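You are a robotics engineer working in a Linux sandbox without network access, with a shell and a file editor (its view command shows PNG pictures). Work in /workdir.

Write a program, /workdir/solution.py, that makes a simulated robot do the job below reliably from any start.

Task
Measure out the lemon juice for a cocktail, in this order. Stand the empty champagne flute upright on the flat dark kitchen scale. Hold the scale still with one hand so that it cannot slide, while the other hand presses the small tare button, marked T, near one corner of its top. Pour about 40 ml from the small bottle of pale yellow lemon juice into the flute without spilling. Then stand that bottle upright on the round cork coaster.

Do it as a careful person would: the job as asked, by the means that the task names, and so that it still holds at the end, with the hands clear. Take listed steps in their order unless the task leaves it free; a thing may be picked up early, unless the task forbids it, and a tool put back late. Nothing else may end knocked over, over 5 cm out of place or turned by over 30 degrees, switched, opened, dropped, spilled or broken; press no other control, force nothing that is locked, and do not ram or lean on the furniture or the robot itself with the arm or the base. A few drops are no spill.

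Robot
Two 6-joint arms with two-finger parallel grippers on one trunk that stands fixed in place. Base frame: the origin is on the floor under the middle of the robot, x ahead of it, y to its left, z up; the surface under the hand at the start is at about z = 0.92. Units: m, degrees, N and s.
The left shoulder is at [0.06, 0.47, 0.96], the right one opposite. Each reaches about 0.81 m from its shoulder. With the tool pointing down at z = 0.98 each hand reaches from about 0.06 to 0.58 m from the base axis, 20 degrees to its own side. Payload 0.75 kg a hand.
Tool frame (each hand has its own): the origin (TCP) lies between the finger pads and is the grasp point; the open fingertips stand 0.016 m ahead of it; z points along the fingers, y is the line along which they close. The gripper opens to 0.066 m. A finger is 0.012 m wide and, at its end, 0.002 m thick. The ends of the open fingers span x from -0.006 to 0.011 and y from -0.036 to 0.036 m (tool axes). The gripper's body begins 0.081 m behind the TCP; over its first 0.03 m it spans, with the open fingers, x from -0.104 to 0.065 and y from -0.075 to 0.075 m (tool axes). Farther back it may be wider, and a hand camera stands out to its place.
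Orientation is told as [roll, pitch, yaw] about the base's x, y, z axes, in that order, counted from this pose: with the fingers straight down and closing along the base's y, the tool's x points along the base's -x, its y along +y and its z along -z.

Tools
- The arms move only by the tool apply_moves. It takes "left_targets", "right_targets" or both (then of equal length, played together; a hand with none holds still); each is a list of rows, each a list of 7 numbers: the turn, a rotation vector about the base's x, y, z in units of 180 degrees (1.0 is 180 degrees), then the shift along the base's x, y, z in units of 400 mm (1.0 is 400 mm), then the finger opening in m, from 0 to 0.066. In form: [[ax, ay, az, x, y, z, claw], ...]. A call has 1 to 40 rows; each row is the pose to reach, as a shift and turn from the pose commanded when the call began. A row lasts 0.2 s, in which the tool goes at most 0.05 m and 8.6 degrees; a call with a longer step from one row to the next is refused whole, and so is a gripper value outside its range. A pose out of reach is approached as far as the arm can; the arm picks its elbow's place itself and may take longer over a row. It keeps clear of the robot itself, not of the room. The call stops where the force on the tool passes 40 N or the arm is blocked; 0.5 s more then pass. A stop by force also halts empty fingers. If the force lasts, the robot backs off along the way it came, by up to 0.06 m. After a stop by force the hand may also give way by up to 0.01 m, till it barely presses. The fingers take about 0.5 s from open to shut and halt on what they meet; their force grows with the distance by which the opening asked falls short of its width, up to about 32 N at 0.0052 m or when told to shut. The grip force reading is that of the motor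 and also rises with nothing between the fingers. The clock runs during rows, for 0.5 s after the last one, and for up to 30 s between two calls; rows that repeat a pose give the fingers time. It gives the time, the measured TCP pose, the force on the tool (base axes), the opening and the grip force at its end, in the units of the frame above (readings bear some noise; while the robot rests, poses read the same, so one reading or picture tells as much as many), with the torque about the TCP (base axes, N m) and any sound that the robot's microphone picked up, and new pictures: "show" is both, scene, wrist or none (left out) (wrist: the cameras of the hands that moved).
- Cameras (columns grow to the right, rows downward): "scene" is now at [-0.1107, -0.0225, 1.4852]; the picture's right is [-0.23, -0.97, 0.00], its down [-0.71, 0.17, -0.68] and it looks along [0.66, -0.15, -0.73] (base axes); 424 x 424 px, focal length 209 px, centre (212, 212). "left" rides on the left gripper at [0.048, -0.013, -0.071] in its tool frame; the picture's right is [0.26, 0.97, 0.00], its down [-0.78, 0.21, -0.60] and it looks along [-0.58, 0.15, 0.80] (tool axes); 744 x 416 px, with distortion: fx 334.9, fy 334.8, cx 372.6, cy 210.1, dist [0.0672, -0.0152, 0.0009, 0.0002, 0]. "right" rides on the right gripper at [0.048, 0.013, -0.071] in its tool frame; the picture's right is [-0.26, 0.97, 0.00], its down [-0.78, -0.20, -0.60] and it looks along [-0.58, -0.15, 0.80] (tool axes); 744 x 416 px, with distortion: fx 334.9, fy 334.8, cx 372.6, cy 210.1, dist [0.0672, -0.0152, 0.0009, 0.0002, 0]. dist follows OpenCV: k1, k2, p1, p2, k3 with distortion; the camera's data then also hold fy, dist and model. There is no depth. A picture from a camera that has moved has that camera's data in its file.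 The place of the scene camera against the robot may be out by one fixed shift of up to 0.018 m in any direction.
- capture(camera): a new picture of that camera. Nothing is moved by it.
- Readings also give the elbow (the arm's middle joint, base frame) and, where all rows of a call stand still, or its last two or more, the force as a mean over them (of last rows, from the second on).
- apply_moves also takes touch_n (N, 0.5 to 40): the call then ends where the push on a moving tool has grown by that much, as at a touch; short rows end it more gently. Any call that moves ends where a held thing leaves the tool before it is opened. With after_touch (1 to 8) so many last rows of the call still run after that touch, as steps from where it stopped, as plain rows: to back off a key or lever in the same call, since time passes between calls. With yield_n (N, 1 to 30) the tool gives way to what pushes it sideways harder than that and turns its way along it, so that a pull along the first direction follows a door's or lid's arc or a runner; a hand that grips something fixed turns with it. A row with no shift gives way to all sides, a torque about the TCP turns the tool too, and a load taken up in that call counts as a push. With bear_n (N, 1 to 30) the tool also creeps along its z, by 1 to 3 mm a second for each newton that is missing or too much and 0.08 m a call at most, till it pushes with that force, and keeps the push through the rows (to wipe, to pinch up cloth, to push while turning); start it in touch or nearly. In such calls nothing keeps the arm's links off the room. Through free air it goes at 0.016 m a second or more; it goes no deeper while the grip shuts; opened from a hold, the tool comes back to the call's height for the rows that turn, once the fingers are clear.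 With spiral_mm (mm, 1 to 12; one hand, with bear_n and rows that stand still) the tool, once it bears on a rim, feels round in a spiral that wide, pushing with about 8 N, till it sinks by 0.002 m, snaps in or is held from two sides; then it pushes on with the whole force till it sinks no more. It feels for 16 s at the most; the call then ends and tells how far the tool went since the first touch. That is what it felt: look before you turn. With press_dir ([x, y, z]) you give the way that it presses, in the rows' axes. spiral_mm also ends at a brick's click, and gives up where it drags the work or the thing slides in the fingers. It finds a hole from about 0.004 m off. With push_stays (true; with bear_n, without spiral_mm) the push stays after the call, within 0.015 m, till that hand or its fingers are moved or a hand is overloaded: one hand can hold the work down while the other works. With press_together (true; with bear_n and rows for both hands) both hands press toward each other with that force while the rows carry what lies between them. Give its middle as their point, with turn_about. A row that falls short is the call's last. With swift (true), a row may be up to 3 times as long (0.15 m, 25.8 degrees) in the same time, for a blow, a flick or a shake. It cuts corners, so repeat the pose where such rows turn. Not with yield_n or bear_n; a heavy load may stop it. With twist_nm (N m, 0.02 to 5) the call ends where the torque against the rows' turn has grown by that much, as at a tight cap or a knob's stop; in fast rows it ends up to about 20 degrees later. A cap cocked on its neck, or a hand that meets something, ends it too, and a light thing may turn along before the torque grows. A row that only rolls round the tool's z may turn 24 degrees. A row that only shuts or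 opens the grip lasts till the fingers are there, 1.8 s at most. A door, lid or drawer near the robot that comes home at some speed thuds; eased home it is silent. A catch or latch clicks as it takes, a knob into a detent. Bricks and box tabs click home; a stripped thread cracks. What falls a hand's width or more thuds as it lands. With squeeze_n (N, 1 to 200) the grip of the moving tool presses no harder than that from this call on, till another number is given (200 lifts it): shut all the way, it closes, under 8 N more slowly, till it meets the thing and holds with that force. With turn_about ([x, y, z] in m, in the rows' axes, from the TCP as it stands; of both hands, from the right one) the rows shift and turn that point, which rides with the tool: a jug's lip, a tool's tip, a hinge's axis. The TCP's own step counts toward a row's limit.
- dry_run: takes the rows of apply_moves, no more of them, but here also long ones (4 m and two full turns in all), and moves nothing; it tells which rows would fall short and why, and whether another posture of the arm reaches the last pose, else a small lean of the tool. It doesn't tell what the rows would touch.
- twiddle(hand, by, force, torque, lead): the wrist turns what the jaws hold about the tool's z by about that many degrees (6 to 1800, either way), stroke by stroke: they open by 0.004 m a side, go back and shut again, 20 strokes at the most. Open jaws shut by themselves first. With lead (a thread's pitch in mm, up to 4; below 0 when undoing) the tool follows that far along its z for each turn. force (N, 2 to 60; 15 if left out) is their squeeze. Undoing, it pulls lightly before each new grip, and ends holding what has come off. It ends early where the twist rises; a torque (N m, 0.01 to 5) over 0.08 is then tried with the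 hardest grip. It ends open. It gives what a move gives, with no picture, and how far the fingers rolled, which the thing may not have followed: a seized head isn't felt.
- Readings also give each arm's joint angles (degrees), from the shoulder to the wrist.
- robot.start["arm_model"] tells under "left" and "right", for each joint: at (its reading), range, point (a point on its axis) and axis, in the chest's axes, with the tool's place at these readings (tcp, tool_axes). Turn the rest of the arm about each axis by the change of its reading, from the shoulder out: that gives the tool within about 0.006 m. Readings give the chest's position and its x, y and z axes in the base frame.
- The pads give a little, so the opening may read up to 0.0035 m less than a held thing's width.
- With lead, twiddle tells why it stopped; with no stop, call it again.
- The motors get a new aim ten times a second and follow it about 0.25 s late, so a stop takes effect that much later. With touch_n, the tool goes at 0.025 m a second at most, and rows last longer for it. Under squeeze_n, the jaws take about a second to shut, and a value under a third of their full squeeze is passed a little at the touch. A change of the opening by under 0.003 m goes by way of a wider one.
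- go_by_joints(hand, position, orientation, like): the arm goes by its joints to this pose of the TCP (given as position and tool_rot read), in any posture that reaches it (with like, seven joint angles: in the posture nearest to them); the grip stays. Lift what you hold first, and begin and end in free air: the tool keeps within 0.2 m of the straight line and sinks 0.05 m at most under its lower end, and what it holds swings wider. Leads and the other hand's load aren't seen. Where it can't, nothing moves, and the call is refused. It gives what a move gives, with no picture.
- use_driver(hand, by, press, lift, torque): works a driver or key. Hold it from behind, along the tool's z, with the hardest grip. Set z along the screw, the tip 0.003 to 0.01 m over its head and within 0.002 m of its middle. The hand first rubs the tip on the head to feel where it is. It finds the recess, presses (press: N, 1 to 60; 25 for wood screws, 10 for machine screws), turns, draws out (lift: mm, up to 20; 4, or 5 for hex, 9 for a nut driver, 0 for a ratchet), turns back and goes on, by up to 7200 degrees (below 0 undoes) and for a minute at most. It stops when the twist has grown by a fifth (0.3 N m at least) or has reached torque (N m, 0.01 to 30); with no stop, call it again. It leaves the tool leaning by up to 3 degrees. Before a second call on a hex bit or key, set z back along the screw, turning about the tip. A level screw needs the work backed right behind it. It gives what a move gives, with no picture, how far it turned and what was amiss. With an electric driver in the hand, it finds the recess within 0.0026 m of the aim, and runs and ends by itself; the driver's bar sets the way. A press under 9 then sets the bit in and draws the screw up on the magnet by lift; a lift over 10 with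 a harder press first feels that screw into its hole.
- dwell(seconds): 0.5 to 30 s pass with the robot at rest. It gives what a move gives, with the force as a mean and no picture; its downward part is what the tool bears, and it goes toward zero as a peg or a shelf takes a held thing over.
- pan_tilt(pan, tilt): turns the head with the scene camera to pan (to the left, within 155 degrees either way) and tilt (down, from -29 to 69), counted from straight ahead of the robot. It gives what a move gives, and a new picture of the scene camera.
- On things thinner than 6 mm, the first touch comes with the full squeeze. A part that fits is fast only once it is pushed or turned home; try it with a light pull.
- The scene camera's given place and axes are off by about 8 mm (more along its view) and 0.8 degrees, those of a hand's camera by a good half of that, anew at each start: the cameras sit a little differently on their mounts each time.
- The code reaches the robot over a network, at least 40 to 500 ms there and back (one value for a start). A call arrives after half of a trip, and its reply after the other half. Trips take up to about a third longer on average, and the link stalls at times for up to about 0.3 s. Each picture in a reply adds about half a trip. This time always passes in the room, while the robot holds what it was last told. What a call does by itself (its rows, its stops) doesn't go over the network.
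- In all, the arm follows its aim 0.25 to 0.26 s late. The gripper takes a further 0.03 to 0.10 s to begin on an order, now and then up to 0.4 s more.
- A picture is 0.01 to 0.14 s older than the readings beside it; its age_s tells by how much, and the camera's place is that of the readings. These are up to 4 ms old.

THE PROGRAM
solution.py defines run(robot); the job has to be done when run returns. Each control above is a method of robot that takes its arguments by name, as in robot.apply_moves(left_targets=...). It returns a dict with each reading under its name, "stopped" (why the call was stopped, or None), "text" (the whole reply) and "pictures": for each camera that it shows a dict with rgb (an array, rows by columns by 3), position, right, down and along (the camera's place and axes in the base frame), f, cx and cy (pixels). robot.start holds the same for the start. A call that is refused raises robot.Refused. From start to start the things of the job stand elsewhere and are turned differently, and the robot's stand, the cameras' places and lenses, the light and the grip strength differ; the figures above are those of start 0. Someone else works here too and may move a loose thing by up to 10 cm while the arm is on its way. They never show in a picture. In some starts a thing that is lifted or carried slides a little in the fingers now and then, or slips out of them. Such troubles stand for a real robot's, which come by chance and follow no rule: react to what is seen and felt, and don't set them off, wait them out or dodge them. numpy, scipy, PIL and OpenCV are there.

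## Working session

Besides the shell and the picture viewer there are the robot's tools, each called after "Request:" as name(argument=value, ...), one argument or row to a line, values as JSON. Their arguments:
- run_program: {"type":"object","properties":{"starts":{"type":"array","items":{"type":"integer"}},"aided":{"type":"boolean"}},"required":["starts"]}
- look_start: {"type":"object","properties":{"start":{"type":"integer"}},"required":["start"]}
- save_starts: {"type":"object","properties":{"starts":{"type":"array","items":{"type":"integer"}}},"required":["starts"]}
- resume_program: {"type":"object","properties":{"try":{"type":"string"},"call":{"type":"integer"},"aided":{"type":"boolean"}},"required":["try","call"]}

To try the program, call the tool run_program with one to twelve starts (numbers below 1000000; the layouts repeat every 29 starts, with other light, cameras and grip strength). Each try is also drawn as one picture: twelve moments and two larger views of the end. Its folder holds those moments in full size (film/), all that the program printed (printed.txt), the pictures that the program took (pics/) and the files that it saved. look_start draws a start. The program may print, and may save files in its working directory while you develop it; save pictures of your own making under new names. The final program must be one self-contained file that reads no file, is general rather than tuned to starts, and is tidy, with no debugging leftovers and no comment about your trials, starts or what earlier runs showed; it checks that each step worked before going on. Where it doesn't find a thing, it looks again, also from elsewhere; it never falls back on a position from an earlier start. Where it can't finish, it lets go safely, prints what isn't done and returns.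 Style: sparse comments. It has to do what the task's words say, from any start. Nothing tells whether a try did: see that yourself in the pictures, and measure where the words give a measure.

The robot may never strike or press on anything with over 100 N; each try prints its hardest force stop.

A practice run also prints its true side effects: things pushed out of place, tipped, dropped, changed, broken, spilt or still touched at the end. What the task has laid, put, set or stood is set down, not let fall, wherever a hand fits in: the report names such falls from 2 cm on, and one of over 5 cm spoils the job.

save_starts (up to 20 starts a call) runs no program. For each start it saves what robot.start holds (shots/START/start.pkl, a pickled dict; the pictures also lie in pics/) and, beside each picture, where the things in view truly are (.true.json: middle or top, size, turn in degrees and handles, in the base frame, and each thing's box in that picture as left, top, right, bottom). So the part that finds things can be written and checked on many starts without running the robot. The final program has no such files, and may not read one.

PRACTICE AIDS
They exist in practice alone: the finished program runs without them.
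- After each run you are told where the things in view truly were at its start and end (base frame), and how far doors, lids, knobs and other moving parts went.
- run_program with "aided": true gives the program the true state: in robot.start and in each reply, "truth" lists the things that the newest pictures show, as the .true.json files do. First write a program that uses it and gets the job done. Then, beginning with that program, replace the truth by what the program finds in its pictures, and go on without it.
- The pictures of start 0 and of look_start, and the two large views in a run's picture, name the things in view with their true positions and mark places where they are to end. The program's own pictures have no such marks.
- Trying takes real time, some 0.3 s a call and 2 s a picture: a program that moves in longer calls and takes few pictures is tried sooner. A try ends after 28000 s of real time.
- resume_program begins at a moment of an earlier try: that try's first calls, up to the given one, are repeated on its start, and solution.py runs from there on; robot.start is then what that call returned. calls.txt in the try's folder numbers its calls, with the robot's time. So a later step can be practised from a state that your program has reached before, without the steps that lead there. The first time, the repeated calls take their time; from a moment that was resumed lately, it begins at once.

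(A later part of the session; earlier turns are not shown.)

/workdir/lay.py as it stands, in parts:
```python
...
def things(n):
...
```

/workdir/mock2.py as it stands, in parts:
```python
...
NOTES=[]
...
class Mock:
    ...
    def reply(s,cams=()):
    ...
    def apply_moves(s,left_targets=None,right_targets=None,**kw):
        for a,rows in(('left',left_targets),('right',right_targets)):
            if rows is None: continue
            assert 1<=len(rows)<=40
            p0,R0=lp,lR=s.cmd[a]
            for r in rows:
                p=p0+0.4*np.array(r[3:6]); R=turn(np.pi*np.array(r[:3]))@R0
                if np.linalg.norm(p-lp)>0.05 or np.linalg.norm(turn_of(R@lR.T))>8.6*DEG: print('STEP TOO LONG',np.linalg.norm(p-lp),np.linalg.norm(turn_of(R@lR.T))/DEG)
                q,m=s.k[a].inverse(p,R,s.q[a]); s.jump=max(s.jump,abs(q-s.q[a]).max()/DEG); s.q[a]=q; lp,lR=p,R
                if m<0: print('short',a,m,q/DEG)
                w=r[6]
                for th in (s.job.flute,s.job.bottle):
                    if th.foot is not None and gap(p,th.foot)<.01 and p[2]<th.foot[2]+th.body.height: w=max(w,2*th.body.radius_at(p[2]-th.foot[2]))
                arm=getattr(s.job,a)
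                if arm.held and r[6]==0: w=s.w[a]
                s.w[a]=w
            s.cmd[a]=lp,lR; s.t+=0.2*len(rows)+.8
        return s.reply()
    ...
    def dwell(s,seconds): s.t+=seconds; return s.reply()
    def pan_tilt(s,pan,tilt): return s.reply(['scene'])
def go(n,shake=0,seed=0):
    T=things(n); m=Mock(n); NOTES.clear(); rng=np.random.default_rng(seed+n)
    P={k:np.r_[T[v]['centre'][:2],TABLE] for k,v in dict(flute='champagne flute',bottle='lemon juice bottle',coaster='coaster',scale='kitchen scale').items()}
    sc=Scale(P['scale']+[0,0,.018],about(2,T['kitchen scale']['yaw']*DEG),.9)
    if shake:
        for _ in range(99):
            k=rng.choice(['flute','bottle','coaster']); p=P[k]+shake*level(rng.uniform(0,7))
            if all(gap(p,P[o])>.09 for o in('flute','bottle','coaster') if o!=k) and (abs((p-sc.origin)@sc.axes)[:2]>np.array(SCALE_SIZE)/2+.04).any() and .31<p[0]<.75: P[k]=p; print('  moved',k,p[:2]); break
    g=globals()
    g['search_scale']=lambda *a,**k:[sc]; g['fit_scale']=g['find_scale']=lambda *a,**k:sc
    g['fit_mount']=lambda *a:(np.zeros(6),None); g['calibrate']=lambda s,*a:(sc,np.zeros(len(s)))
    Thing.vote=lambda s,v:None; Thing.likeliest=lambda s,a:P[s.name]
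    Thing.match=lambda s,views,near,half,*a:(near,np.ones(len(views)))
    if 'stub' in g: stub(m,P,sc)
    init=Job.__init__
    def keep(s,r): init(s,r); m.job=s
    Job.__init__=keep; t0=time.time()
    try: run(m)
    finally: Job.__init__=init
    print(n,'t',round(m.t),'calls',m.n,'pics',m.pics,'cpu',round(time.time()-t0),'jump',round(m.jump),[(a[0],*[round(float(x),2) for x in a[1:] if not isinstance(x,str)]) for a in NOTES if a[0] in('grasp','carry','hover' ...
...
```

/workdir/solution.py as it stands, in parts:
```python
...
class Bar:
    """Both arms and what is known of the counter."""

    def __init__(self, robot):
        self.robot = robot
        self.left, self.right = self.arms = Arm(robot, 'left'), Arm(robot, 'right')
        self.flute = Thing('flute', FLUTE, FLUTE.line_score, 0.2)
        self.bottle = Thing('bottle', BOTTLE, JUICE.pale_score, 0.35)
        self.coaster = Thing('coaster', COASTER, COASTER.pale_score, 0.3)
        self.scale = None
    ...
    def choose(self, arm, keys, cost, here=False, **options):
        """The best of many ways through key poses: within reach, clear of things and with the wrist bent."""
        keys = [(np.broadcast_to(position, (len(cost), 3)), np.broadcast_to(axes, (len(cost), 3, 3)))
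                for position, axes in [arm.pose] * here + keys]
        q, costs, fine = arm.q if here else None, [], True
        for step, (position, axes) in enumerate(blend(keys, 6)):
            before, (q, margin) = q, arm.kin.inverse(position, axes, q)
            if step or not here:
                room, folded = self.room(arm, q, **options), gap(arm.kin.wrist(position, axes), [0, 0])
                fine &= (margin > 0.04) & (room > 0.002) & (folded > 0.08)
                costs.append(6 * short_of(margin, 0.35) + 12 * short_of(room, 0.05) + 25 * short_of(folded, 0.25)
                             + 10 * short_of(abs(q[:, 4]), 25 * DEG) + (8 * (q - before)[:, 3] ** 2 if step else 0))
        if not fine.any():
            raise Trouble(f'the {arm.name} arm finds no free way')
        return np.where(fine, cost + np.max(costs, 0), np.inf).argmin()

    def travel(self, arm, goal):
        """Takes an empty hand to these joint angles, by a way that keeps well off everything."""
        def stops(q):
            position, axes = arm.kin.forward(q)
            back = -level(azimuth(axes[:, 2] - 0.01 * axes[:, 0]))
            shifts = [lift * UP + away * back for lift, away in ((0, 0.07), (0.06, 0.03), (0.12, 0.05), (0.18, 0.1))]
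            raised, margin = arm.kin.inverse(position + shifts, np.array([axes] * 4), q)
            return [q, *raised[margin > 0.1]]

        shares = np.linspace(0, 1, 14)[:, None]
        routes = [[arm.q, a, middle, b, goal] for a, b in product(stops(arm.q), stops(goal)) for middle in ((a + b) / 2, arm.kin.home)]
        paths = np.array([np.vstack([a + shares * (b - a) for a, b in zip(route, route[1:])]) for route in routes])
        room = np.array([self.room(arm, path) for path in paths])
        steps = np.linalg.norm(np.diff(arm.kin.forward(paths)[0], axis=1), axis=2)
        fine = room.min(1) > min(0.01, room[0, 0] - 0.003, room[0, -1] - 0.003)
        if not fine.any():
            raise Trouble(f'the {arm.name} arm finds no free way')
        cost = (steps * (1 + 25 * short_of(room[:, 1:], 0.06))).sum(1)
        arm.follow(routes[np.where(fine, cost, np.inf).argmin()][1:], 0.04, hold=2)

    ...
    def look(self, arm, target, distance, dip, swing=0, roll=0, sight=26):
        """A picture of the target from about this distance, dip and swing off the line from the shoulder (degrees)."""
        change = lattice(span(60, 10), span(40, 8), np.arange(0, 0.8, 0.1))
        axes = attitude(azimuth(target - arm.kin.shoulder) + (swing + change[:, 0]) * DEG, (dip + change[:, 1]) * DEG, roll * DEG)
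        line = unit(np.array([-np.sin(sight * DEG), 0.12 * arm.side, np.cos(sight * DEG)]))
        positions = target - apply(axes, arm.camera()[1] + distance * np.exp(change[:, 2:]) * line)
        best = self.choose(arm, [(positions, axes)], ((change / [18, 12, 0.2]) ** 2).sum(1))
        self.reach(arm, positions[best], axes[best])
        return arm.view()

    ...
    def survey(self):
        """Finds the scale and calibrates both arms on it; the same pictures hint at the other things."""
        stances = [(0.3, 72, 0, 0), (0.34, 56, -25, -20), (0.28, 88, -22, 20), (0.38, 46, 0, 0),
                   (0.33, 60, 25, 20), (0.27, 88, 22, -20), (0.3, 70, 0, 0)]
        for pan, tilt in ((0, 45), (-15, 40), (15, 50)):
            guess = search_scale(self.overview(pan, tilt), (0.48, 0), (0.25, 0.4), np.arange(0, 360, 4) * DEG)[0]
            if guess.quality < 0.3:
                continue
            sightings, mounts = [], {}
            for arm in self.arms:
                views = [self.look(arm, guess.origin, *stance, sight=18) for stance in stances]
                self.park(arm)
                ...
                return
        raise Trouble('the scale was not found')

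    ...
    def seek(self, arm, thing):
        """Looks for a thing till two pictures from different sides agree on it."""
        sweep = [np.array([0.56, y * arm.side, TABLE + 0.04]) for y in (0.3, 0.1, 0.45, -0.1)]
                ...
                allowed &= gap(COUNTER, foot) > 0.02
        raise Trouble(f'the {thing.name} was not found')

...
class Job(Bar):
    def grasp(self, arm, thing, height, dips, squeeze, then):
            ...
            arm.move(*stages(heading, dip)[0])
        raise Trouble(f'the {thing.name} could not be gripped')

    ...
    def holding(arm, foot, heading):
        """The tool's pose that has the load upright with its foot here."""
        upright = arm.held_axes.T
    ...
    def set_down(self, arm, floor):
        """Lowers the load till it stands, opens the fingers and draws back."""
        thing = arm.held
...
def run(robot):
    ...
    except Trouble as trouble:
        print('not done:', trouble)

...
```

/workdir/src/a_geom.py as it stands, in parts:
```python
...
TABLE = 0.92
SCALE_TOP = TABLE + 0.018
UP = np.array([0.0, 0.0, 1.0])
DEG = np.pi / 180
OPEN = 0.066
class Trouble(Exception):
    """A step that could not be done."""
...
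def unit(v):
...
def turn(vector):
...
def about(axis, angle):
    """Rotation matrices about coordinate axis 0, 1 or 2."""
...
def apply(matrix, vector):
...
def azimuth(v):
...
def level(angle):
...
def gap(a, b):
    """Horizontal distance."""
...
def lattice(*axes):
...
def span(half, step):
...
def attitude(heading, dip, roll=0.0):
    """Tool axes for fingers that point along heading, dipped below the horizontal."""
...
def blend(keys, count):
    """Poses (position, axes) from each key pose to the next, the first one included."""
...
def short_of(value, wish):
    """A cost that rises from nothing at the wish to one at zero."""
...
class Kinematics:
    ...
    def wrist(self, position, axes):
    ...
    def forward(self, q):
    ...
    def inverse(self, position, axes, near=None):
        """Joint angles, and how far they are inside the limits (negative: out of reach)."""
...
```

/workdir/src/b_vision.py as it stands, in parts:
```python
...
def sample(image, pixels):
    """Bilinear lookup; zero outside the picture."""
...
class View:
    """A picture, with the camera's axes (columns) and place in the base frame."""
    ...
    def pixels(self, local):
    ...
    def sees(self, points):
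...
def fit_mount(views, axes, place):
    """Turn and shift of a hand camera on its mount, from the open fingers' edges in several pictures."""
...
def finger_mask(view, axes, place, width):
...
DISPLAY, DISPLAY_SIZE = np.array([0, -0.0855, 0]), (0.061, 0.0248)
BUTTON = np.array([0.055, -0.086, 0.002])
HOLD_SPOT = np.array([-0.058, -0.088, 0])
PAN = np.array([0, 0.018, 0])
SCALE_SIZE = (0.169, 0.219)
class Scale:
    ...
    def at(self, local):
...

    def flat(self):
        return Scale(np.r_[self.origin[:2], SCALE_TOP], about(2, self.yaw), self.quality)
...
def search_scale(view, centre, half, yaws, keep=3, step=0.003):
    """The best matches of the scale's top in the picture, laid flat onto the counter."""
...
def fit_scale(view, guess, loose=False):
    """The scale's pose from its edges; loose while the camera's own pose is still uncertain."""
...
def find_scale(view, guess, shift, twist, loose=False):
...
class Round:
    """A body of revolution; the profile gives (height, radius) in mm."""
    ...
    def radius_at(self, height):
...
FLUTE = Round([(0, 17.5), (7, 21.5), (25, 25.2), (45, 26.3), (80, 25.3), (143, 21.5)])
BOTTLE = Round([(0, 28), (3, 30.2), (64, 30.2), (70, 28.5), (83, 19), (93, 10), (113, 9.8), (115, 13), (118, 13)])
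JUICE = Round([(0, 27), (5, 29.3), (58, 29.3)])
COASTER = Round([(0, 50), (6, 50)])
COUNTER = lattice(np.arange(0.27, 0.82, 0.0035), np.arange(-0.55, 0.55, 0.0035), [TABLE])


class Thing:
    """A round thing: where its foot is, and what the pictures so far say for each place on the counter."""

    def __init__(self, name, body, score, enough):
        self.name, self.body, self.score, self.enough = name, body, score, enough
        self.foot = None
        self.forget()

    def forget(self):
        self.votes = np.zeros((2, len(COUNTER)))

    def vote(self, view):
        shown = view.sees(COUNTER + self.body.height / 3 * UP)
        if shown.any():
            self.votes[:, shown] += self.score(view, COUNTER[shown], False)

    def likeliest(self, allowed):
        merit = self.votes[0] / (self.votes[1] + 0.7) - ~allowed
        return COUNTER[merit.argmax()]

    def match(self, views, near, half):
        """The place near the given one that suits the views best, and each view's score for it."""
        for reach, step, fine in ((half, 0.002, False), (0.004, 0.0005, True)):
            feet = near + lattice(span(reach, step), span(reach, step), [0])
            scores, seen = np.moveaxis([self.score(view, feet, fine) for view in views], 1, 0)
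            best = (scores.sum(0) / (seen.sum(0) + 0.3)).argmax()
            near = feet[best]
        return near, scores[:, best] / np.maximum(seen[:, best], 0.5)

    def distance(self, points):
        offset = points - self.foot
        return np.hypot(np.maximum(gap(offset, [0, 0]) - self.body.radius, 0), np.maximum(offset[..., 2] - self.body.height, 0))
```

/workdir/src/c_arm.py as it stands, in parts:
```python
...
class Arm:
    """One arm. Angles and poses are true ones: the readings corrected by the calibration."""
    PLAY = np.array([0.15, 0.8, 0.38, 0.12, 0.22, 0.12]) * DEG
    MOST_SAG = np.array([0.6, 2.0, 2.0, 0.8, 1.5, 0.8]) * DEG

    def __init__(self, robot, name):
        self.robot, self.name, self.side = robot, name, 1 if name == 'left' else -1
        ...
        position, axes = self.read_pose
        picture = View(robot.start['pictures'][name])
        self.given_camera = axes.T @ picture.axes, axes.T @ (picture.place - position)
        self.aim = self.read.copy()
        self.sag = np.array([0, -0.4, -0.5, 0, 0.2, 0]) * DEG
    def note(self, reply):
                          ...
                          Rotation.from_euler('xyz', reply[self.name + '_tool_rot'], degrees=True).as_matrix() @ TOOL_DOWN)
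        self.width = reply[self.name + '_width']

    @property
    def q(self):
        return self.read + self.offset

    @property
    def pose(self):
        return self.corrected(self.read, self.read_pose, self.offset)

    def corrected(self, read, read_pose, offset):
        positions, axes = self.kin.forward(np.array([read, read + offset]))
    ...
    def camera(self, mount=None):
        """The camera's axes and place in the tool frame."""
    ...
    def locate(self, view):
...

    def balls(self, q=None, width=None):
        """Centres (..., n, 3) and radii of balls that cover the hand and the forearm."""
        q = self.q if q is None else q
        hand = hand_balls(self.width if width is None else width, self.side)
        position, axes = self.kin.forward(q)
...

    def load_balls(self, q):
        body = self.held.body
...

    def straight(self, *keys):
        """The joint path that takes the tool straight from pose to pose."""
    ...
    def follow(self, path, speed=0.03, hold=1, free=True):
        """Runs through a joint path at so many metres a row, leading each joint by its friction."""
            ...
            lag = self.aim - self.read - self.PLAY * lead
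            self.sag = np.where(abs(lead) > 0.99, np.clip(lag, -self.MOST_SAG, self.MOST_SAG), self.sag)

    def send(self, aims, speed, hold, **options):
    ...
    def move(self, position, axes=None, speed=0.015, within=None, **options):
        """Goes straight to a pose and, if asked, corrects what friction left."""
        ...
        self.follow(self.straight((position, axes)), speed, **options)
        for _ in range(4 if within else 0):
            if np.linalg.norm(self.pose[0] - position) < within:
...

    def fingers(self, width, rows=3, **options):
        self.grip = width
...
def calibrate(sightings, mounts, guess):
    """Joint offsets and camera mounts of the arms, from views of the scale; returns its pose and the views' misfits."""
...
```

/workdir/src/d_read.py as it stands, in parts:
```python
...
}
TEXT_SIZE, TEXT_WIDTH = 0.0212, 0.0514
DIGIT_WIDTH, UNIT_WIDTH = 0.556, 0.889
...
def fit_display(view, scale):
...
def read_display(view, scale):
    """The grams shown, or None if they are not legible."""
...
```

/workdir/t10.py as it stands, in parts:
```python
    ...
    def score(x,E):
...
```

```bash
cd /workdir && sed -i 's/0.0212, 0.0514/0.0216, 0.0514/' src/d_read.py && python3 - <<'E'
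s=open('src/b_vision.py').read()
i=s.index("COUNTER = lattice(")
s=s[:i]+'''COUNTER = lattice(np.arange(0.27, 0.82, 0.0035), np.arange(-0.55, 0.55, 0.0035), [TABLE])


class Thing:
    """A round thing: where its foot is, and what the pictures so far say for each place on the counter."""

    def __init__(self, name, body, score, enough):
        self.name, self.body, self.score, self.enough = name, body, score, enough
        self.foot, self.views, self.votes = None, [], np.zeros((2, len(COUNTER)))

    def forget(self):
        self.views, self.votes = [], 0 * self.votes

    def vote(self, view, places):
        shown = view.sees(places + self.body.height / 3 * UP)
        if shown.any():
            self.votes[:, shown] += self.score(view, places[shown], False)

    def likeliest(self, places, allowed):
        return places[(self.votes[0] / (self.votes[1] + 0.7) - ~allowed).argmax()]

    def match(self, views, near, half):
        """The place near the given one that suits the views best, and each view's score for it."""
        for reach, step, fine in ((half, 0.002, False), (0.004, 0.0005, True)):
            feet = near + lattice(span(reach, step), span(reach, step), [0])
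            scores, seen = np.moveaxis([self.score(view, feet, fine) for view in views], 1, 0)
            best = (scores.sum(0) / (seen.sum(0) + 0.3)).argmax()
            near = feet[best]
        return near, scores[:, best] / np.maximum(seen[:, best], 0.5)

    def distance(self, points):
        offset = points - self.foot
        return np.hypot(np.maximum(gap(offset, [0, 0]) - self.body.radius, 0), np.maximum(offset[..., 2] - self.body.height, 0))
'''
s=s.replace("JUICE = Round([(0, 27), (5, 29.3), (58, 29.3)])\n","JUICE = Round([(0, 27), (5, 29.3), (59, 29.3)])\nJUICE_LEFT = Round([(0, 27), (5, 29.3), (44, 29.3)])\n")
s=s.replace('''    def flat(self):''','''    def covers(self, points, margin=0.0):
        return (abs((points - self.origin) @ self.axes)[..., :2] < np.array(SCALE_SIZE) / 2 + margin).all(-1)

    def corners(self, centre, size):
        return self.at(centre + lattice([-0.5, 0.5], [-0.5, 0.5], [0]) * [*size, 0])

    def flat(self):''')
open('src/b_vision.py','w').write(s)

s=open('src/c_arm.py').read()
s=s.replace('''    MOST_SAG = np.array([0.6, 2.0, 2.0, 0.8, 1.5, 0.8]) * DEG
''','''    MOST_SAG = np.array([0.6, 2.0, 2.0, 0.8, 1.5, 0.8]) * DEG
    STIFFNESS = np.array([200, 200, 200, 60, 60, 60])
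''')
s=s.replace('''        picture = View(robot.start['pictures'][name])
        self.given_camera = axes.T @ picture.axes, axes.T @ (picture.place - position)
''','''        self.first_view = View(robot.start['pictures'][name])
        self.given_camera = axes.T @ self.first_view.axes, axes.T @ (self.first_view.place - position)
''')
s=s.replace("        self.width = reply[self.name + '_width']\n","        self.width, self.time = reply[self.name + '_width'], reply['t']\n")
s=s.replace("self.sag = np.where(abs(lead) > 0.99, np.clip(lag, -self.MOST_SAG, self.MOST_SAG), self.sag)",
            "self.sag += 0.75 * (abs(lead) > 0.99) * (np.clip(lag, -self.MOST_SAG, self.MOST_SAG) - self.sag)")
s=s.replace("for _ in range(4 if within else 0):","for _ in range(3 if within else 0):")
s=s.replace('''    def load_balls(self, q):''','''    @property
    def load(self):
        """The held thing's foot and axes."""
        position, axes = self.pose
        return position + axes @ self.held_foot, axes @ self.held_axes

    def load_balls(self, q):''')
s=s.replace('''    def fingers(self, width''','''    def push(self, point, newtons):
        """Leans on a point of the tool, straight down, by setting each joint's aim ahead as far as its torque asks."""
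        positions, axes = self.kin.forward(self.q + 1e-4 * np.vstack([np.zeros(6), np.eye(6)]))
        heights = (positions + axes @ point)[:, 2]
        self.send(np.array([self.aim, self.aim - newtons * (heights[1:] - heights[0]) / 1e-4 / self.STIFFNESS]), 0.008, 2)

    def fingers(self, width''')
open('src/c_arm.py','w').write(s)
E
cat > src/e_plan.py <<'E'


# ---------------------------------------------------------------- finding the way

def cheapest(arm, cost):
    if not np.isfinite(cost).any():
        raise Trouble(f'the {arm.name} arm finds no free way')
    return cost.argmin()


class Bar:
    """Both arms and what is known of the counter."""

    def __init__(self, robot):
        self.robot = robot
        self.left, self.right = self.arms = Arm(robot, 'left'), Arm(robot, 'right')
        self.flute = Thing('flute', FLUTE, FLUTE.line_score, 0.28)
        self.bottle = Thing('bottle', BOTTLE, JUICE.pale_score, 0.35)
        self.coaster = Thing('coaster', COASTER, COASTER.pale_score, 0.35)
        self.scale = None

    def other(self, arm):
        return self.left if arm is self.right else self.right

    def room(self, arm, q, width=None, touch=None, shun=()):
        """Least distance from the arm and its load to anything but what it is meant to touch.

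        shun lists postures that the other arm is about to take.
        """
        other = self.other(arm)
        centres, radii = arm.balls(q, width)
        lost = self.flute.foot is None or self.bottle.foot is None
        above = centres[..., 2] - radii - TABLE - (FLUTE.height + 0.005 if lost else 0.02)
        gaps = [above[..., 8 if touch is self.scale else 0:].min(-1)]
        if arm.held:
            centres, radii = arm.all_balls(q)
        for thing in (self.flute, self.bottle):
            if thing.foot is not None and thing not in (touch, arm.held, other.held):
                gaps.append((thing.distance(centres) - radii).min(-1))
        for theirs, sizes in map(other.all_balls, [other.q, *shun]):
            gaps.append((np.linalg.norm(centres[..., None, :] - theirs, axis=-1) - radii[:, None] - sizes).min((-1, -2)) - 0.01)
        return np.min(gaps, 0)

    def strain(self, arm, keys, here=False, **options):
        """The cost of each of many ways through key poses; least if well within reach, clear of things and with the wrist bent."""
        count = len(keys[-1][0])
        keys = [(np.broadcast_to(position, (count, 3)), np.broadcast_to(axes, (count, 3, 3)))
                for position, axes in [arm.pose] * here + keys]
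        q, costs = arm.q if here else None, []
        for step, (position, axes) in enumerate(blend(keys, 6)):
            before, (q, margin) = q, arm.kin.inverse(position, axes, q)
            if step or not here:
                room, folded = self.room(arm, q, **options), gap(arm.kin.wrist(position, axes), [0, 0])
                cost = (6 * short_of(margin, 0.35) + 12 * short_of(room, 0.05) + 25 * short_of(folded, 0.25)
                        + 8 * short_of(abs(q[:, 4]), 25 * DEG) + (8 * (q - before)[:, 3] ** 2 if step else 0))
                costs.append(np.where((margin > 0.04) & (room > 0.002) & (folded > 0.08), cost, np.inf))
        return np.max(costs, 0)

    def travel(self, arm, goal):
        """Takes an empty hand to these joint angles, by a way that keeps well off everything."""
        def stops(q):
            position, axes = arm.kin.forward(q)
            back = -level(azimuth(axes[:, 2] - 0.01 * axes[:, 0]))
            shifts = [lift * UP + away * back for lift, away in ((0, 0.07), (0.06, 0.03), (0.12, 0.05), (0.18, 0.1))]
            raised, margin = arm.kin.inverse(position + shifts, np.array([axes] * 4), q)
            return [q, *raised[margin > 0.1]]

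        shares = np.linspace(0, 1, 14)[:, None]
        routes = [[arm.q, a, middle, b, goal] for a, b in product(stops(arm.q), stops(goal)) for middle in ((a + b) / 2, arm.kin.home)]
        paths = np.array([np.vstack([a + shares * (b - a) for a, b in zip(route, route[1:])]) for route in routes])
        room = np.array([self.room(arm, path) for path in paths])
        steps = np.linalg.norm(np.diff(arm.kin.forward(paths)[0], axis=1), axis=2)
        clear = room.min(1) > min(0.01, room[0, 0] - 0.003, room[0, -1] - 0.003)
        cost = (steps * (1 + 25 * short_of(room[:, 1:], 0.06))).sum(1)
        arm.follow(routes[cheapest(arm, np.where(clear, cost, np.inf))][1:], 0.04, hold=2)

    def reach(self, arm, position, axes):
        self.travel(arm, arm.kin.inverse(position, axes)[0])

    def park(self, arm):
        if abs(arm.q - arm.kin.home).max() > 10 * DEG:
            self.travel(arm, arm.kin.home)

    def hidden(self, arm, positions, axes, points, blocker):
        """The share of the points that the camera would miss from each pose, with the other arm in the posture blocker."""
        camera_axes, camera_place = arm.camera()
        window = cv2.erode(finger_mask(arm.first_view, camera_axes, camera_place, OPEN), np.ones((25, 25)), borderValue=0)
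        eyes = positions + apply(axes, camera_place)
        rays = points - eyes[:, None]
        centres, radii = self.other(arm).all_balls(blocker)
        offsets = (centres - eyes[:, None])[:, :, None]
        along = np.clip((offsets * rays[:, None]).sum(-1) / (rays ** 2).sum(-1)[:, None], 0, 1)
        free = (np.linalg.norm(offsets - along[..., None] * rays[:, None], axis=-1) > radii[:, None]).all(1)
        return 1 - (sample(window, arm.first_view.pixels(rays @ axes @ camera_axes)) * free).mean(1)

    def look(self, arm, target, distance, dip, swing=0, roll=0, sight=26, show=(), shun=()):
        """A picture of the target from about this distance, dip and swing off the line from the shoulder (degrees).

        sight is the angle from the fingers at which the target is to appear; show lists (points, weight) to keep in view.
        """
        change = lattice(span(60, 10), span(32, 8), np.arange(0, 0.9, 0.12), span(6, 6) if show else [0])
        axes = attitude(azimuth(target - arm.kin.shoulder) + (swing + change[:, 0]) * DEG, (dip + change[:, 1]) * DEG, roll * DEG)
        sight = (sight + change[:, 3]) * DEG
        line = unit(np.c_[-np.sin(sight), 0.12 * arm.side + 0 * sight, np.cos(sight)])
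        positions = target - apply(axes, arm.camera()[1] + distance * np.exp(change[:, 2:3]) * line)
        cost = ((change / [18, 12, 0.2, 8]) ** 2).sum(1) + self.strain(arm, [(positions, axes)], shun=shun)
        for points, weight in show:
            cost += weight * self.hidden(arm, positions, axes, points, shun[-1] if len(shun) else self.other(arm).q)
        best = cheapest(arm, cost)
        self.reach(arm, positions[best], axes[best])
        return arm.view()

    def look_at(self, arm, thing, foot, swing=0, **options):
        body = thing.body
        edge = foot + np.array([h * UP + body.radius_at(h) * level(a) for h in (0, body.height / 2) for a in np.arange(6) * np.pi / 3])
        return self.look(arm, foot + body.height / 2 * UP, 0.25, 70, swing, show=[(edge, 12)], **options)

    def overview(self, pan, tilt):
        return View(self.robot.pan_tilt(pan=pan, tilt=tilt)['pictures']['scene'])

    # ------------------------------------------------------------ finding things

    def survey(self):
        """Finds the scale and calibrates both arms on it, then finds the other things."""
        stances = [(0.3, 72, 0, 0), (0.34, 56, -25, -20), (0.28, 88, -22, 20), (0.38, 46, 0, 0),
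                   (0.33, 60, 25, 20), (0.27, 88, 22, -20), (0.3, 70, 0, 0)]
        for pan, tilt in ((0, 45), (-15, 40), (15, 50)):
            guess = search_scale(self.overview(pan, tilt), (0.48, 0), (0.25, 0.4), np.arange(0, 360, 4) * DEG)[0]
            note('guess', guess.origin, guess.yaw / DEG, guess.quality)
            if guess.quality < 0.3:
                continue
            sightings, mounts = [], {}
            for arm in self.arms:
                show = [(guess.corners(DISPLAY, DISPLAY_SIZE), 8), (guess.corners(0, SCALE_SIZE), 4)]
                views = [self.look(arm, guess.origin, *stance, sight=21, show=show) for stance in stances]
                self.park(arm)
                mounts[arm] = fit_mount(views, *arm.given_camera)
                arm.mount = mounts[arm][0]
                sightings += [(arm, view, find_scale(arm.locate(view), guess, 0.06, 9 * DEG, loose=True)) for view in views]
            scale, misfit = calibrate(sightings, mounts, guess)
            sightings = [(arm, view, fit_scale(arm.locate(view), scale, loose=True)) for arm, view, _ in sightings]
            self.scale, misfit = calibrate(sightings, mounts, scale)
            good = (misfit < 8) & (np.array([seen.quality for *_, seen in sightings]) > 0.4)
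            note('survey', self.scale.origin, self.scale.yaw / DEG, misfit, [seen.quality for *_, seen in sightings], [(a.offset / DEG, a.mount * 1000) for a in self.arms])
            if good.reshape(2, -1).sum(1).min() >= 5:
                for arm, thing in ((self.right, self.bottle), (self.right, self.coaster), (self.left, self.flute)):
                    self.park(self.other(arm))
                    thing.forget()
                    for taker, view, _ in sightings[::2]:
                        thing.vote(taker.locate(view), self.places())
                    self.seek(arm, thing)
                return
        raise Trouble('the scale was not found')

    def places(self):
        return COUNTER + (SCALE_TOP - TABLE) * self.scale.covers(COUNTER)[:, None] * UP

    def seek(self, arm, thing):
        """Looks for a thing till two pictures from different sides agree on it."""
        places = self.places()
        allowed = np.min([gap(places, each.kin.shoulder) for each in self.arms], 0) < 0.8
        if thing is not self.bottle and self.bottle.foot is not None and not self.right.held:
            allowed &= gap(places, self.bottle.foot) > 0.05
        sweep = [np.array([0.56, y * arm.side, TABLE]) for y in (0.3, 0.1, 0.45, -0.1)]
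        if thing.foot is not None:
            sweep.insert(0, thing.foot)
        thing.foot = None
        for attempt, spot in enumerate(sweep):
            if attempt or thing is self.flute or not thing.votes.any():
                for swing in (-20, 20):
                    thing.vote(self.look(arm, spot + 0.04 * UP, 0.36, 72, swing, sight=22), places)
            for _ in range(2):
                views, foot = [], thing.likeliest(places, allowed)
                for swing in (20, -15):
                    views.append(self.look_at(arm, thing, foot, swing))
                    thing.vote(views[-1], places)
                    foot, scores = thing.match(views, foot, 0.02)
                    note('seek', thing.name, foot, scores)
                    if scores.max() < 0.6 * thing.enough:
                        break
                if len(views) == 2 and scores.mean() > thing.enough and scores.min() > 0.6 * thing.enough:
                    thing.foot, thing.views = foot, views
                    return
                allowed &= gap(places, foot) > 0.02
        raise Trouble(f'the {thing.name} was not found')

    def track(self, thing, view):
        """Refines a thing's place from a new picture, and tells whether it is still there."""
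        foot, (score,) = thing.match([view], thing.foot, 0.01)
        elsewhere, (rival,) = thing.match([view], thing.foot, 0.11)
        note('track', thing.name, foot, foot - thing.foot, score, 'rival', rival, gap(foot, elsewhere))
        if score < max(0.8 * thing.enough, rival - 0.12):
            thing.forget()
            return False
        views = thing.views[-2:] + [view]
        shared, scores = thing.match(views, foot, 0.008)
        thing.foot, thing.views = (shared, views) if scores[-1] > 0.7 * score else (foot, [view])
        return True

    def relocate(self, arm, thing):
        if thing.foot is None or not self.track(thing, self.look_at(arm, thing, thing.foot)):
            self.seek(arm, thing)

    def scale_stayed(self, view):
        """Refines the scale's pose from a new picture, and tells whether it is still there."""
        scale = fit_scale(view, self.scale)
        note('scale', scale.origin, scale.origin - self.scale.origin, scale.yaw / DEG, scale.quality)
        if scale.quality > 0.5:
            self.scale = scale.flat()
        return scale.quality > 0.5

    def read_scale(self, arm, shun=()):
        """Finds a stance from which the display can be read; returns the picture and the grams."""
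        for distance, dip, swing in ((0.22, 64, 0), (0.25, 56, 25), (0.3, 72, -25), (0.36, 52, 0)):
            show = [(self.scale.corners(DISPLAY, DISPLAY_SIZE), 60), (self.scale.corners(0, SCALE_SIZE), 4),
                    (self.scale.corners(PAN + 0.02 * UP, (0.04, 0.04)), 6), (self.scale.corners(PAN + 0.07 * UP, (0.04, 0.04)), 3)]
            view = self.look(arm, self.scale.at(DISPLAY / 3), distance, dip, swing, sight=21, show=show, shun=shun)
            if not self.scale_stayed(view):
                scale = find_scale(view, self.scale, 0.13, 45 * DEG)
                note('scale moved', scale.origin, scale.yaw / DEG, scale.quality)
                if scale.quality < 0.5:
                    continue
                self.scale = scale.flat()
            grams = read_display(view, self.scale)
            note('grams', grams)
            if grams is not None:
                return view, grams
        raise Trouble('the scale could not be read')
E
cat > src/f_job.py <<'E'


# ---------------------------------------------------------------- the job

FINGER_TIP = np.array([0.007, 0, 0.017])
DOSE = 41  # grams in 40 ml of lemon juice
HOVER = 0.015


class Job(Bar):
    def __init__(self, robot):
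        super().__init__(robot)
        self.origins = {}
        self.pour_way = None

    # ------------------------------------------------------------ handling

    def grasp(self, arm, thing, height, depth, dips, squeeze, then):
        """Closes in on a thing under the camera's watch and grips it, so that it can also be brought to the place then."""
        def stages(heading, dip):
            spot, ahead = thing.foot + height * UP, level(heading)
            return [(spot - 0.1 * ahead + 0.015 * UP, attitude(heading, 52 * DEG)),
                    (spot - 0.06 * ahead, attitude(heading, np.maximum(dip, 38 * DEG))),
                    (spot - 0.04 * ahead, attitude(heading, dip)), (spot - depth * ahead, attitude(heading, dip))]

        self.relocate(arm, thing)
        for _ in range(4):
            swing, dip = lattice(span(80 * DEG, 8 * DEG), np.array(dips) * DEG).T
            heading = azimuth(thing.foot - arm.kin.shoulder) + swing
            spare = arm.kin.inverse(then + height * UP, attitude(azimuth(then - arm.kin.shoulder), dip))[1]
            best = cheapest(arm, (swing / (30 * DEG)) ** 2 + ((dip - dip[0]) / (8 * DEG)) ** 2 + 30 * short_of(spare, 0.5)
                            + self.strain(arm, stages(heading, dip), touch=thing))
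            way = heading[best], dip[best]
            note('grasp', thing.name, swing[best] / DEG, dip[best] / DEG)
            self.reach(arm, *stages(*way)[0])
            if self.track(thing, arm.view()):
                arm.move(*stages(*way)[1])
                if self.track(thing, arm.view()):
                    arm.move(*stages(*way)[2], within=0.003)
                    arm.move(*stages(*way)[3], speed=0.01, within=0.0015)
                    arm.fingers(0, rows=8, squeeze_n=squeeze)
                    note('grip', arm.width, arm.pose[0] - thing.foot)
                    arm.view()
                    if abs(arm.width - 2 * thing.body.radius_at(height)) < 0.005:
                        position, axes = arm.pose
                        arm.held, arm.held_axes, arm.held_foot = thing, axes.T, axes.T @ (thing.foot - position) * [1, 0, 1]
                        self.origins[thing] = thing.foot
                        return
                    thing.forget()
                    arm.fingers(OPEN)
                self.back_off(arm)
            self.seek(arm, thing)
        raise Trouble(f'the {thing.name} could not be gripped')

    @staticmethod
    def holding(arm, foot, heading):
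        """The tool's pose that has the load upright with its foot here."""
        upright = arm.held_axes.T
        axes = about(2, heading - azimuth(upright[:, 2])) @ upright
        return foot - apply(axes, arm.held_foot), axes

    def way_to(self, arm, spot):
        """Key poses that bring the load upright to just over a spot, no higher than need be."""
        foot, before = arm.load[0], azimuth(arm.pose[1][:, 2])
        swing, lift, aside = lattice(span(70 * DEG, 10 * DEG), [0.02, 0.07, 0.19], span(0.15, 0.05)).T
        heading, height = azimuth(spot - arm.kin.shoulder) + swing, (SCALE_TOP + lift)[:, None] * UP
        middle = (foot + spot) / 2 * [1, 1, 0]
        keys = [self.holding(arm, foot * [1, 1, 0] + height, before + 0 * swing),
                self.holding(arm, middle + aside[:, None] * level(azimuth(arm.kin.shoulder - middle)) + height, (before + heading) / 2),
                self.holding(arm, spot * [1, 1, 0] + height, heading), self.holding(arm, spot + HOVER * UP + 0 * height, heading)]
        best = cheapest(arm, (swing / (30 * DEG)) ** 2 + 40 * lift + (aside / 0.07) ** 2 + self.strain(arm, keys, here=True))
        note('carry', swing[best] / DEG, lift[best], aside[best])
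        return [(position[best], axes[best]) for position, axes in keys]

    def carry(self, arm, keys):
        arm.move(*keys[0], speed=0.01)
        arm.follow(arm.straight(*keys[1:]), 0.02)
        arm.move(*keys[-1], within=0.003)

    def set_down(self, arm, floor):
        """Lowers the load till it stands, opens the fingers and draws back."""
        thing = arm.held
        for depth in (0.006, 0.014, 0.024):
            position, axes = arm.pose
            arm.move(position + (floor - depth - arm.load[0][2]) * UP, axes, speed=0.005, hold=2, free=False)
            if arm.load[0][2] > floor - depth + 0.003:
                break
        note('set', arm.load[0], floor, arm.width)
        arm.view()
        thing.forget()
        thing.foot, arm.held = np.r_[arm.load[0][:2], floor], None
        arm.fingers(arm.width + 0.004, rows=2)
        arm.fingers(OPEN)
        self.back_off(arm)

    @staticmethod
    def back_off(arm):
        position, axes = arm.pose
        arm.move(position - 0.07 * level(azimuth(axes[:, 2])) + 0.015 * UP, axes, speed=0.012)

    # ------------------------------------------------------------ the flute

    def flute_spot(self):
        """The middle of the pan, or a little nearer to the pouring arm where that is at full stretch."""
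        centre, shoulder = self.scale.at(PAN), self.right.kin.shoulder
        return centre + np.clip(gap(centre, shoulder) - 0.75, 0, 0.025) * level(azimuth(shoulder - centre))

    def stand_flute(self):
        arm = self.left
        if not arm.held:
            self.grasp(arm, self.flute, 0.1, 0, (45, 38, 30, 22), 20, self.flute_spot())
        for _ in range(3):
            self.park(self.right) if _ else None
            self.read_scale(self.right, shun=arm.straight(*self.way_to(arm, self.flute_spot()))[::-8][::-1])
            self.carry(arm, self.way_to(arm, self.flute_spot()))
            arm.view()
            if self.scale_stayed(self.right.view()):
                break
        else:
            raise Trouble('the scale does not stay in place')
        self.set_down(arm, SCALE_TOP)
        self.park(self.right)
        view, grams = self.read_scale(arm)
        if not self.track(self.flute, view):
            self.relocate(arm, self.flute)
        if grams < 30 or gap(self.flute.foot, self.scale.at(PAN)) > 0.045:
            raise Trouble('the flute is not on the pan')

    # ------------------------------------------------------------ the tare

    def press(self, arm, local, newtons):
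        """Leans the shut finger tips on a spot of the scale."""
        spot = self.scale.at(local)
        swing, dip = lattice(span(60 * DEG, 7.5 * DEG), np.arange(45, 76, 5) * DEG).T
        axes = attitude(azimuth(spot - arm.kin.shoulder) + swing, dip)
        tips = apply(axes, FINGER_TIP)
        best = cheapest(arm, ((swing + arm.side * 15 * DEG) / (25 * DEG)) ** 2 + ((dip - 60 * DEG) / (10 * DEG)) ** 2
                        + self.strain(arm, [(spot - tips + 0.07 * UP, axes)], touch=self.scale)
                        + self.strain(arm, [(spot - tips + 0.07 * UP, axes), (spot - tips, axes)], width=0, touch=self.scale))
        axes, tip = axes[best], tips[best]
        note('hover', arm.name, swing[best] / DEG, dip[best] / DEG)
        self.reach(arm, spot - tip + 0.07 * UP, axes)
        view = arm.view()
        note('near', fit_scale(view, self.scale).quality, fit_display(view, self.scale).at(local) - spot, read_display(view, self.scale))
        arm.fingers(0, squeeze_n=10)
        arm.move(spot - tip + 0.008 * UP, axes, speed=0.012, within=0.0015)
        arm.move(spot - tip - 0.004 * UP, axes, speed=0.006, free=False)
        arm.push(FINGER_TIP, newtons)
        miss = arm.pose[0] + arm.pose[1] @ FINGER_TIP - spot
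        note('press', miss)
        arm.view()
        if abs(miss[2]) > 0.008:
            raise Trouble(f'the {arm.name} hand does not bear on the scale')

    def tare(self):
        self.press(self.left, HOLD_SPOT, 10)
        held_at = self.scale.at(HOLD_SPOT)
        self.read_scale(self.right)
        if gap(held_at, self.scale.at(HOLD_SPOT)) > 0.012:
            raise Trouble('the scale has moved')
        self.press(self.right, BUTTON, 5)
        for arm in (self.right, self.left):
            self.lift_off(arm)
        self.park(self.left)
        view, grams = self.read_scale(self.right)
        if grams:
            raise Trouble(f'the scale shows {grams} g after the tare')
        if not self.track(self.flute, view):
            self.relocate(self.right, self.flute)

    @staticmethod
    def lift_off(arm):
        arm.move(arm.pose[0] + 0.07 * UP, speed=0.02)
        arm.fingers(OPEN, rows=1)

    # ------------------------------------------------------------ the juice

    def grasp_bottle(self, then):
        self.grasp(self.right, self.bottle, 0.103, 0.004, (6, 12, 18), 200, then)

    def pouring(self, tilt, way=None):
        """The tool's pose with the bottle tilted to one side (degrees): its lip over the flute, or on the way there."""
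        arm, (heading, side) = self.right, way or self.pour_way
        upright = self.holding(arm, np.zeros(3), heading)[1]
        toward = level(heading + side * np.pi / 2)
        tipped = turn(np.cross(UP, toward) * tilt * DEG)
        lip = apply(tipped, apply(upright, arm.held_foot) + BOTTLE.height * UP + BOTTLE.radii[-1] * toward)
        early = max(1 - tilt / 62, 0)
        target = (self.flute.foot + (FLUTE.height + 0.022 - 0.027 * early ** 2) * UP - 0.007 * toward
                  - early * (0.08 * toward + 0.03 * level(heading)))
        return target - lip, tipped @ upright

    def tilt(self):
        return np.arccos(self.right.load[1][2, 2]) / DEG

    def tip_to(self, tilt, speed):
        steps = np.linspace(self.tilt(), tilt, int(abs(tilt - self.tilt()) / 5) + 2)[1:]
        self.right.follow(self.right.straight(*map(self.pouring, steps)), speed, hold=0)

    def weigh(self):
        """The time and the display's grams, as the left camera sees them."""
        for _ in range(3):
            grams = read_display(self.left.view(), self.scale)
            note('weigh', grams, self.tilt(), self.right.pose[0] - self.pouring(self.tilt())[0], self.right.width)
            if grams is not None:
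                return self.right.time, grams
            self.right.wait(0.5)
        raise Trouble('the display could not be read')

    def trickle(self, tilt):
        """Tips the bottle on by small steps, for a flow that dwindles toward the dose; returns the last tilt."""
        self.tip_to(tilt, 0.012)
        then, before = self.weigh()
        first, flow = before, 0.0
        for step in range(80):
            wanted = np.clip((DOSE - before) / 7, 0.6, 2.5)
            if flow < 0.8 * wanted:
                tilt += np.clip(0.8 * (wanted - flow), 0.5, 1.5) if before > first else 1.5 if before < 2 else 0.8
                self.tip_to(tilt, 0.012)
            else:
                self.right.wait(0.5)
            now, grams = self.weigh()
            if step % 5 == 4: self.right.view()
            flow, then, before = (grams - before) / (now - then), now, grams
            if grams + 1.0 * flow >= DOSE - 0.5 or tilt > 105:
                break
        return tilt

    def pour(self):
        arm = self.right
        if not arm.held:
            self.relocate(arm, self.coaster)
            self.grasp_bottle(max(self.coaster.foot, self.flute.foot + 0.06 * UP, key=lambda spot: np.linalg.norm(spot - arm.kin.shoulder)))
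        raised = self.holding(arm, np.r_[arm.load[0][:2], SCALE_TOP + 0.02], azimuth(arm.pose[1][:, 2]))
        swing, side = lattice(span(60 * DEG, 5 * DEG), [1, -1]).T
        heading = azimuth(self.flute.foot - arm.kin.shoulder) + swing
        tilts = 0, 31, 62, 78, 96
        best = cheapest(arm, (swing / (30 * DEG)) ** 2 + 3 * (side < 0)
                        + self.strain(arm, [raised, self.pouring(0, (heading, side))], here=True)
                        + self.strain(arm, [raised] + [self.pouring(tilt, (heading, side)) for tilt in tilts], here=True, touch=self.flute))
        self.pour_way = heading[best], side[best]
        note('pour', swing[best] / DEG, side[best])
        view, grams = self.read_scale(self.left, shun=arm.straight(raised, *map(self.pouring, (0, 31, 62, 84)))[::-7][::-1])
        self.track(self.flute, view)
        arm.move(*raised, speed=0.01)
        arm.move(*self.pouring(0), speed=0.02, within=0.004)
        arm.view()
        self.tip_to(62, 0.02)
        arm.move(*self.pouring(64), within=0.002)
        arm.view()
        tilt = 70
        for _ in range(3):
            tilt = self.trickle(tilt) - 2
            self.tip_to(tilt - 12, 0.03)
            self.weigh()
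            arm.wait(1.5)
            grams = self.weigh()[1]
            if grams >= DOSE - 3:
                break
        self.tip_to(0, 0.02)
        self.bottle.score = JUICE_LEFT.pale_score
        print(f'The scale shows {grams} g of juice.')

    def stand_bottle(self):
        arm = self.right
        if arm.held:
            self.relocate(self.left, self.coaster)
            self.park(self.left)
        else:
            self.relocate(arm, self.coaster)
            self.grasp_bottle(self.coaster.foot)
        spot = self.coaster.foot + COASTER.height * UP
        self.carry(arm, self.way_to(arm, spot))
        self.set_down(arm, spot[2])
        view = self.look_at(arm, self.coaster, self.coaster.foot)
        self.track(self.bottle, view)
        self.track(self.coaster, view)
        self.read_scale(arm)
        self.park(arm)


def run(robot):
    job = Job(robot)
    try:
        job.survey()
        job.stand_flute()
        job.tare()
        job.pour()
        job.stand_bottle()
    except Trouble as trouble:
        print('not done:', trouble)
        note('TROUBLE', str(trouble))
        job.left.view(); job.right.view(); job.overview(0, 45)
E
python3 - <<'E'
s=open('/workdir/src/c_arm.py').read()
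i=s.index("    def load_balls(self, q):"); j=s.index("    def straight(self")
s=s[:i]+'''    def all_balls(self, q):
        """The same with the load."""
        centres, radii = self.balls(q)
        if not self.held:
            return centres, radii
        heights = np.linspace(0.02, self.held.body.height - 0.01, 6)
        position, axes = self.kin.forward(q)
        load = position[..., None, :] + (self.held_foot + heights[:, None] * self.held_axes[:, 2]) @ np.swapaxes(axes, -1, -2)
        return np.concatenate([centres, load], -2), np.r_[radii, self.held.body.radius_at(heights)]

'''+s[j:]
# keep balls and all_balls together
a=s.index("    @property\n    def load(self)"); b=s.index("    def all_balls")
load=s[a:b]; s=s[:a]+s[b:]
s=s.replace("    def corrected(self",load+"    def corrected(self")
s=s.replace("    def balls(self, q=None, width=None):","    def balls(self, q, width=None):").replace("        q = self.q if q is None else q\n","")
s=s.replace("    def fingers(self, width","    def wait(self, seconds):\n        self.note(self.robot.dwell(seconds=seconds))\n\n    def fingers(self, width")
open('/workdir/src/c_arm.py','w').write(s)
s=open('/workdir/mock2.py').read()
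s=s.replace("Thing.vote=lambda s,v:None; Thing.likeliest=lambda s,a:P[s.name]","Thing.vote=lambda s,*a:None; Thing.likeliest=lambda s,*a:P[s.name]")
s=s.replace("if th.foot is not None and gap(p,th.foot)<.01","if th.foot is not None and gap(p,th.foot)<.012")
open('/workdir/mock2.py','w').write(s)
E
cat > stub.py <<'E'
def stub(m,P,sc):
    st=dict(g=0,tare=False)
    def rd(view,scale):
        j=m.job
        if any(a[0]=='press' for a in NOTES) and sum(a[0]=='press' for a in NOTES)>=2:
            if j.right.held and j.pour_way: st['g']=max(st['g'],int((j.tilt()-78)*5))
            return st['g']
        return 115 if any(a[0]=='set' for a in NOTES) else 0
    g=globals(); g['read_display']=rd; g['fit_display']=lambda v,s:s
    def push(s,p,n): pass
    Arm.push=push
E
timeout 550 python3 mock2.py 0 0 2 5 10 11 12 22 24 2>&1 | tail -30
```

```text
not done: the left hand does not bear on the scale
0 t 152 calls 104 pics 41 cpu 11 jump 11 [('grasp', 0.0, 45.0), ('carry', 0.0, 0.02, 0.0), ('carry', 0.0, 0.02, 0.0), ('hover', -15.0, 60.0)]
not done: the left hand does not bear on the scale
2 t 151 calls 104 pics 41 cpu 12 jump 11 [('grasp', 0.0, 45.0), ('carry', 0.0, 0.02, 0.0), ('carry', -10.0, 0.02, 0.0), ('hover', -15.0, 60.0)]
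not done: the left hand does not bear on the scale
5 t 147 calls 104 pics 41 cpu 11 jump 11 [('grasp', 0.0, 45.0), ('carry', 0.0, 0.02, 0.0), ('carry', 0.0, 0.02, 0.0), ('hover', 7.5, 60.0)]
not done: the left hand does not bear on the scale
10 t 151 calls 104 pics 41 cpu 11 jump 11 [('grasp', 0.0, 45.0), ('carry', 0.0, 0.02, 0.0), ('carry', 0.0, 0.02, 0.0), ('hover', -22.5, 60.0)]
not done: the left hand does not bear on the scale
11 t 148 calls 104 pics 41 cpu 11 jump 11 [('grasp', 0.0, 38.0), ('carry', 0.0, 0.02, 0.0), ('carry', -10.0, 0.02, 0.0), ('hover', -15.0, 60.0)]
not done: the left hand does not bear on the scale
12 t 148 calls 103 pics 41 cpu 11 jump 11 [('grasp', 0.0, 45.0), ('carry', 0.0, 0.02, 0.0), ('carry', -20.0, 0.02, 0.0), ('hover', -15.0, 60.0)]
not done: the left hand does not bear on the scale
22 t 143 calls 103 pics 41 cpu 12 jump 11 [('grasp', 0.0, 45.0), ('carry', 0.0, 0.02, 0.0), ('carry', -10.0, 0.02, 0.0), ('hover', -15.0, 60.0)]
not done: the left hand does not bear on the scale
24 t 149 calls 103 pics 41 cpu 12 jump 11 [('grasp', 0.0, 45.0), ('carry', 0.0, 0.02, 0.0), ('carry', 0.0, 0.02, 0.0), ('hover', -15.0, 60.0)]
```

```bash
cd /workdir && python3 - <<'E'
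s=open('mock2.py').read()
s=s.replace("                q,m=s.k[a].inverse(p,R,s.q[a])","                up=max(0,.938-(p+R@FINGER_TIP)[2])\n                q,m=s.k[a].inverse(p+up*UP,R,s.q[a])")
open('mock2.py','w').write(s)
E
(timeout 550 python3 mock2.py 0 0 2 5 10 11 12 17 19 20 22 24 27 > m1.txt 2>&1 &  timeout 550 python3 mock2.py 0 1 3 4 6 7 8 9 13 14 25 26 28 > m2.txt 2>&1; wait); sleep 5; cat m1.txt m2.txt
```

```text
<string>:194: RuntimeWarning: invalid value encountered in arccos
The scale shows 40 g of juice.
0 t 299 calls 202 pics 71 cpu 18 jump 11 [('grasp', 0.0, 45.0), ('carry', 0.0, 0.02, 0.0), ('carry', 0.0, 0.02, 0.0), ('hover', -15.0, 60.0), ('hover', 0.0, 50.0), ('grasp', -32.0, 12.0), ('pour', -20.0, 1.0), ('carry', -20.0, 0.02, 0.0)]
Traceback (most recent call last):
  File "/workdir/mock2.py", line 63, in <module>
    for n in (sys.argv[2:] or range(29)): go(int(n),float(sys.argv[1]))
                                          ~~^^^^^^^^^^^^^^^^^^^^^^^^^^^
  File "/workdir/mock2.py", line 58, in go
    try: run(m)
         ~~~^^^
  File "<string>", line 288, in run
  File "<string>", line 243, in pour
  File "<string>", line 224, in read_scale
  File "<string>", line 6, in rd
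ValueError: cannot convert float NaN to integer
<string>:194: RuntimeWarning: invalid value encountered in arccos
The scale shows 40 g of juice.
1 t 294 calls 201 pics 71 cpu 17 jump 11 [('grasp', 0.0, 45.0), ('carry', 0.0, 0.02, 0.0), ('carry', 0.0, 0.02, 0.0), ('hover', -7.5, 60.0), ('hover', 37.5, 50.0), ('grasp', -40.0, 12.0), ('pour', -20.0, 1.0), ('carry', -10.0, 0.02, 0.0)]
The scale shows 39 g of juice.
3 t 299 calls 201 pics 71 cpu 19 jump 11 [('grasp', 0.0, 45.0), ('carry', 0.0, 0.02, 0.0), ('carry', -10.0, 0.02, 0.0), ('hover', -15.0, 60.0), ('hover', 15.0, 50.0), ('grasp', -16.0, 12.0), ('pour', -20.0, 1.0), ('carry', -20.0, 0.02, 0.0)]
The scale shows 39 g of juice.
4 t 299 calls 202 pics 71 cpu 18 jump 11 [('grasp', 0.0, 45.0), ('carry', 0.0, 0.02, 0.0), ('carry', 0.0, 0.02, 0.0), ('hover', -15.0, 60.0), ('hover', 22.5, 50.0), ('grasp', -32.0, 12.0), ('pour', -20.0, 1.0), ('carry', -10.0, 0.02, 0.0)]
The scale shows 38 g of juice.
6 t 300 calls 202 pics 71 cpu 18 jump 11 [('grasp', 0.0, 45.0), ('carry', 0.0, 0.02, 0.0), ('carry', -10.0, 0.02, 0.0), ('hover', -15.0, 60.0), ('hover', 15.0, 50.0), ('grasp', -16.0, 12.0), ('pour', -25.0, 1.0), ('carry', -20.0, 0.02, 0.0)]
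The scale shows 39 g of juice.
7 t 303 calls 202 pics 71 cpu 17 jump 11 [('grasp', 0.0, 45.0), ('carry', 0.0, 0.02, 0.0), ('carry', -10.0, 0.02, 0.0), ('hover', -7.5, 60.0), ('hover', 30.0, 50.0), ('grasp', 32.0, 12.0), ('pour', 20.0, -1.0), ('carry', 10.0, 0.02, 0.05)]
The scale shows 39 g of juice.
8 t 310 calls 202 pics 71 cpu 19 jump 11 [('grasp', 0.0, 45.0), ('carry', 0.0, 0.02, 0.0), ('carry', -10.0, 0.02, 0.0), ('hover', -7.5, 60.0), ('hover', 22.5, 50.0), ('grasp', 32.0, 12.0), ('pour', 20.0, -1.0), ('carry', 20.0, 0.02, 0.1)]
The scale shows 42 g of juice.
9 t 309 calls 220 pics 80 cpu 17 jump 11 [('grasp', 0.0, 45.0), ('carry', 0.0, 0.02, 0.0), ('carry', -10.0, 0.02, 0.0), ('hover', -15.0, 60.0), ('hover', 15.0, 50.0), ('grasp', -16.0, 12.0), ('pour', -20.0, 1.0), ('carry', -20.0, 0.02, 0.0)]
Traceback (most recent call last):
  File "/workdir/mock2.py", line 63, in <module>
    for n in (sys.argv[2:] or range(29)): go(int(n),float(sys.argv[1]))
                                          ~~^^^^^^^^^^^^^^^^^^^^^^^^^^^
  File "/workdir/mock2.py", line 58, in go
    try: run(m)
         ~~~^^^
  File "<string>", line 288, in run
  File "<string>", line 243, in pour
  File "<string>", line 224, in read_scale
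  File "<string>", line 6, in rd
ValueError: cannot convert float NaN to integer
```

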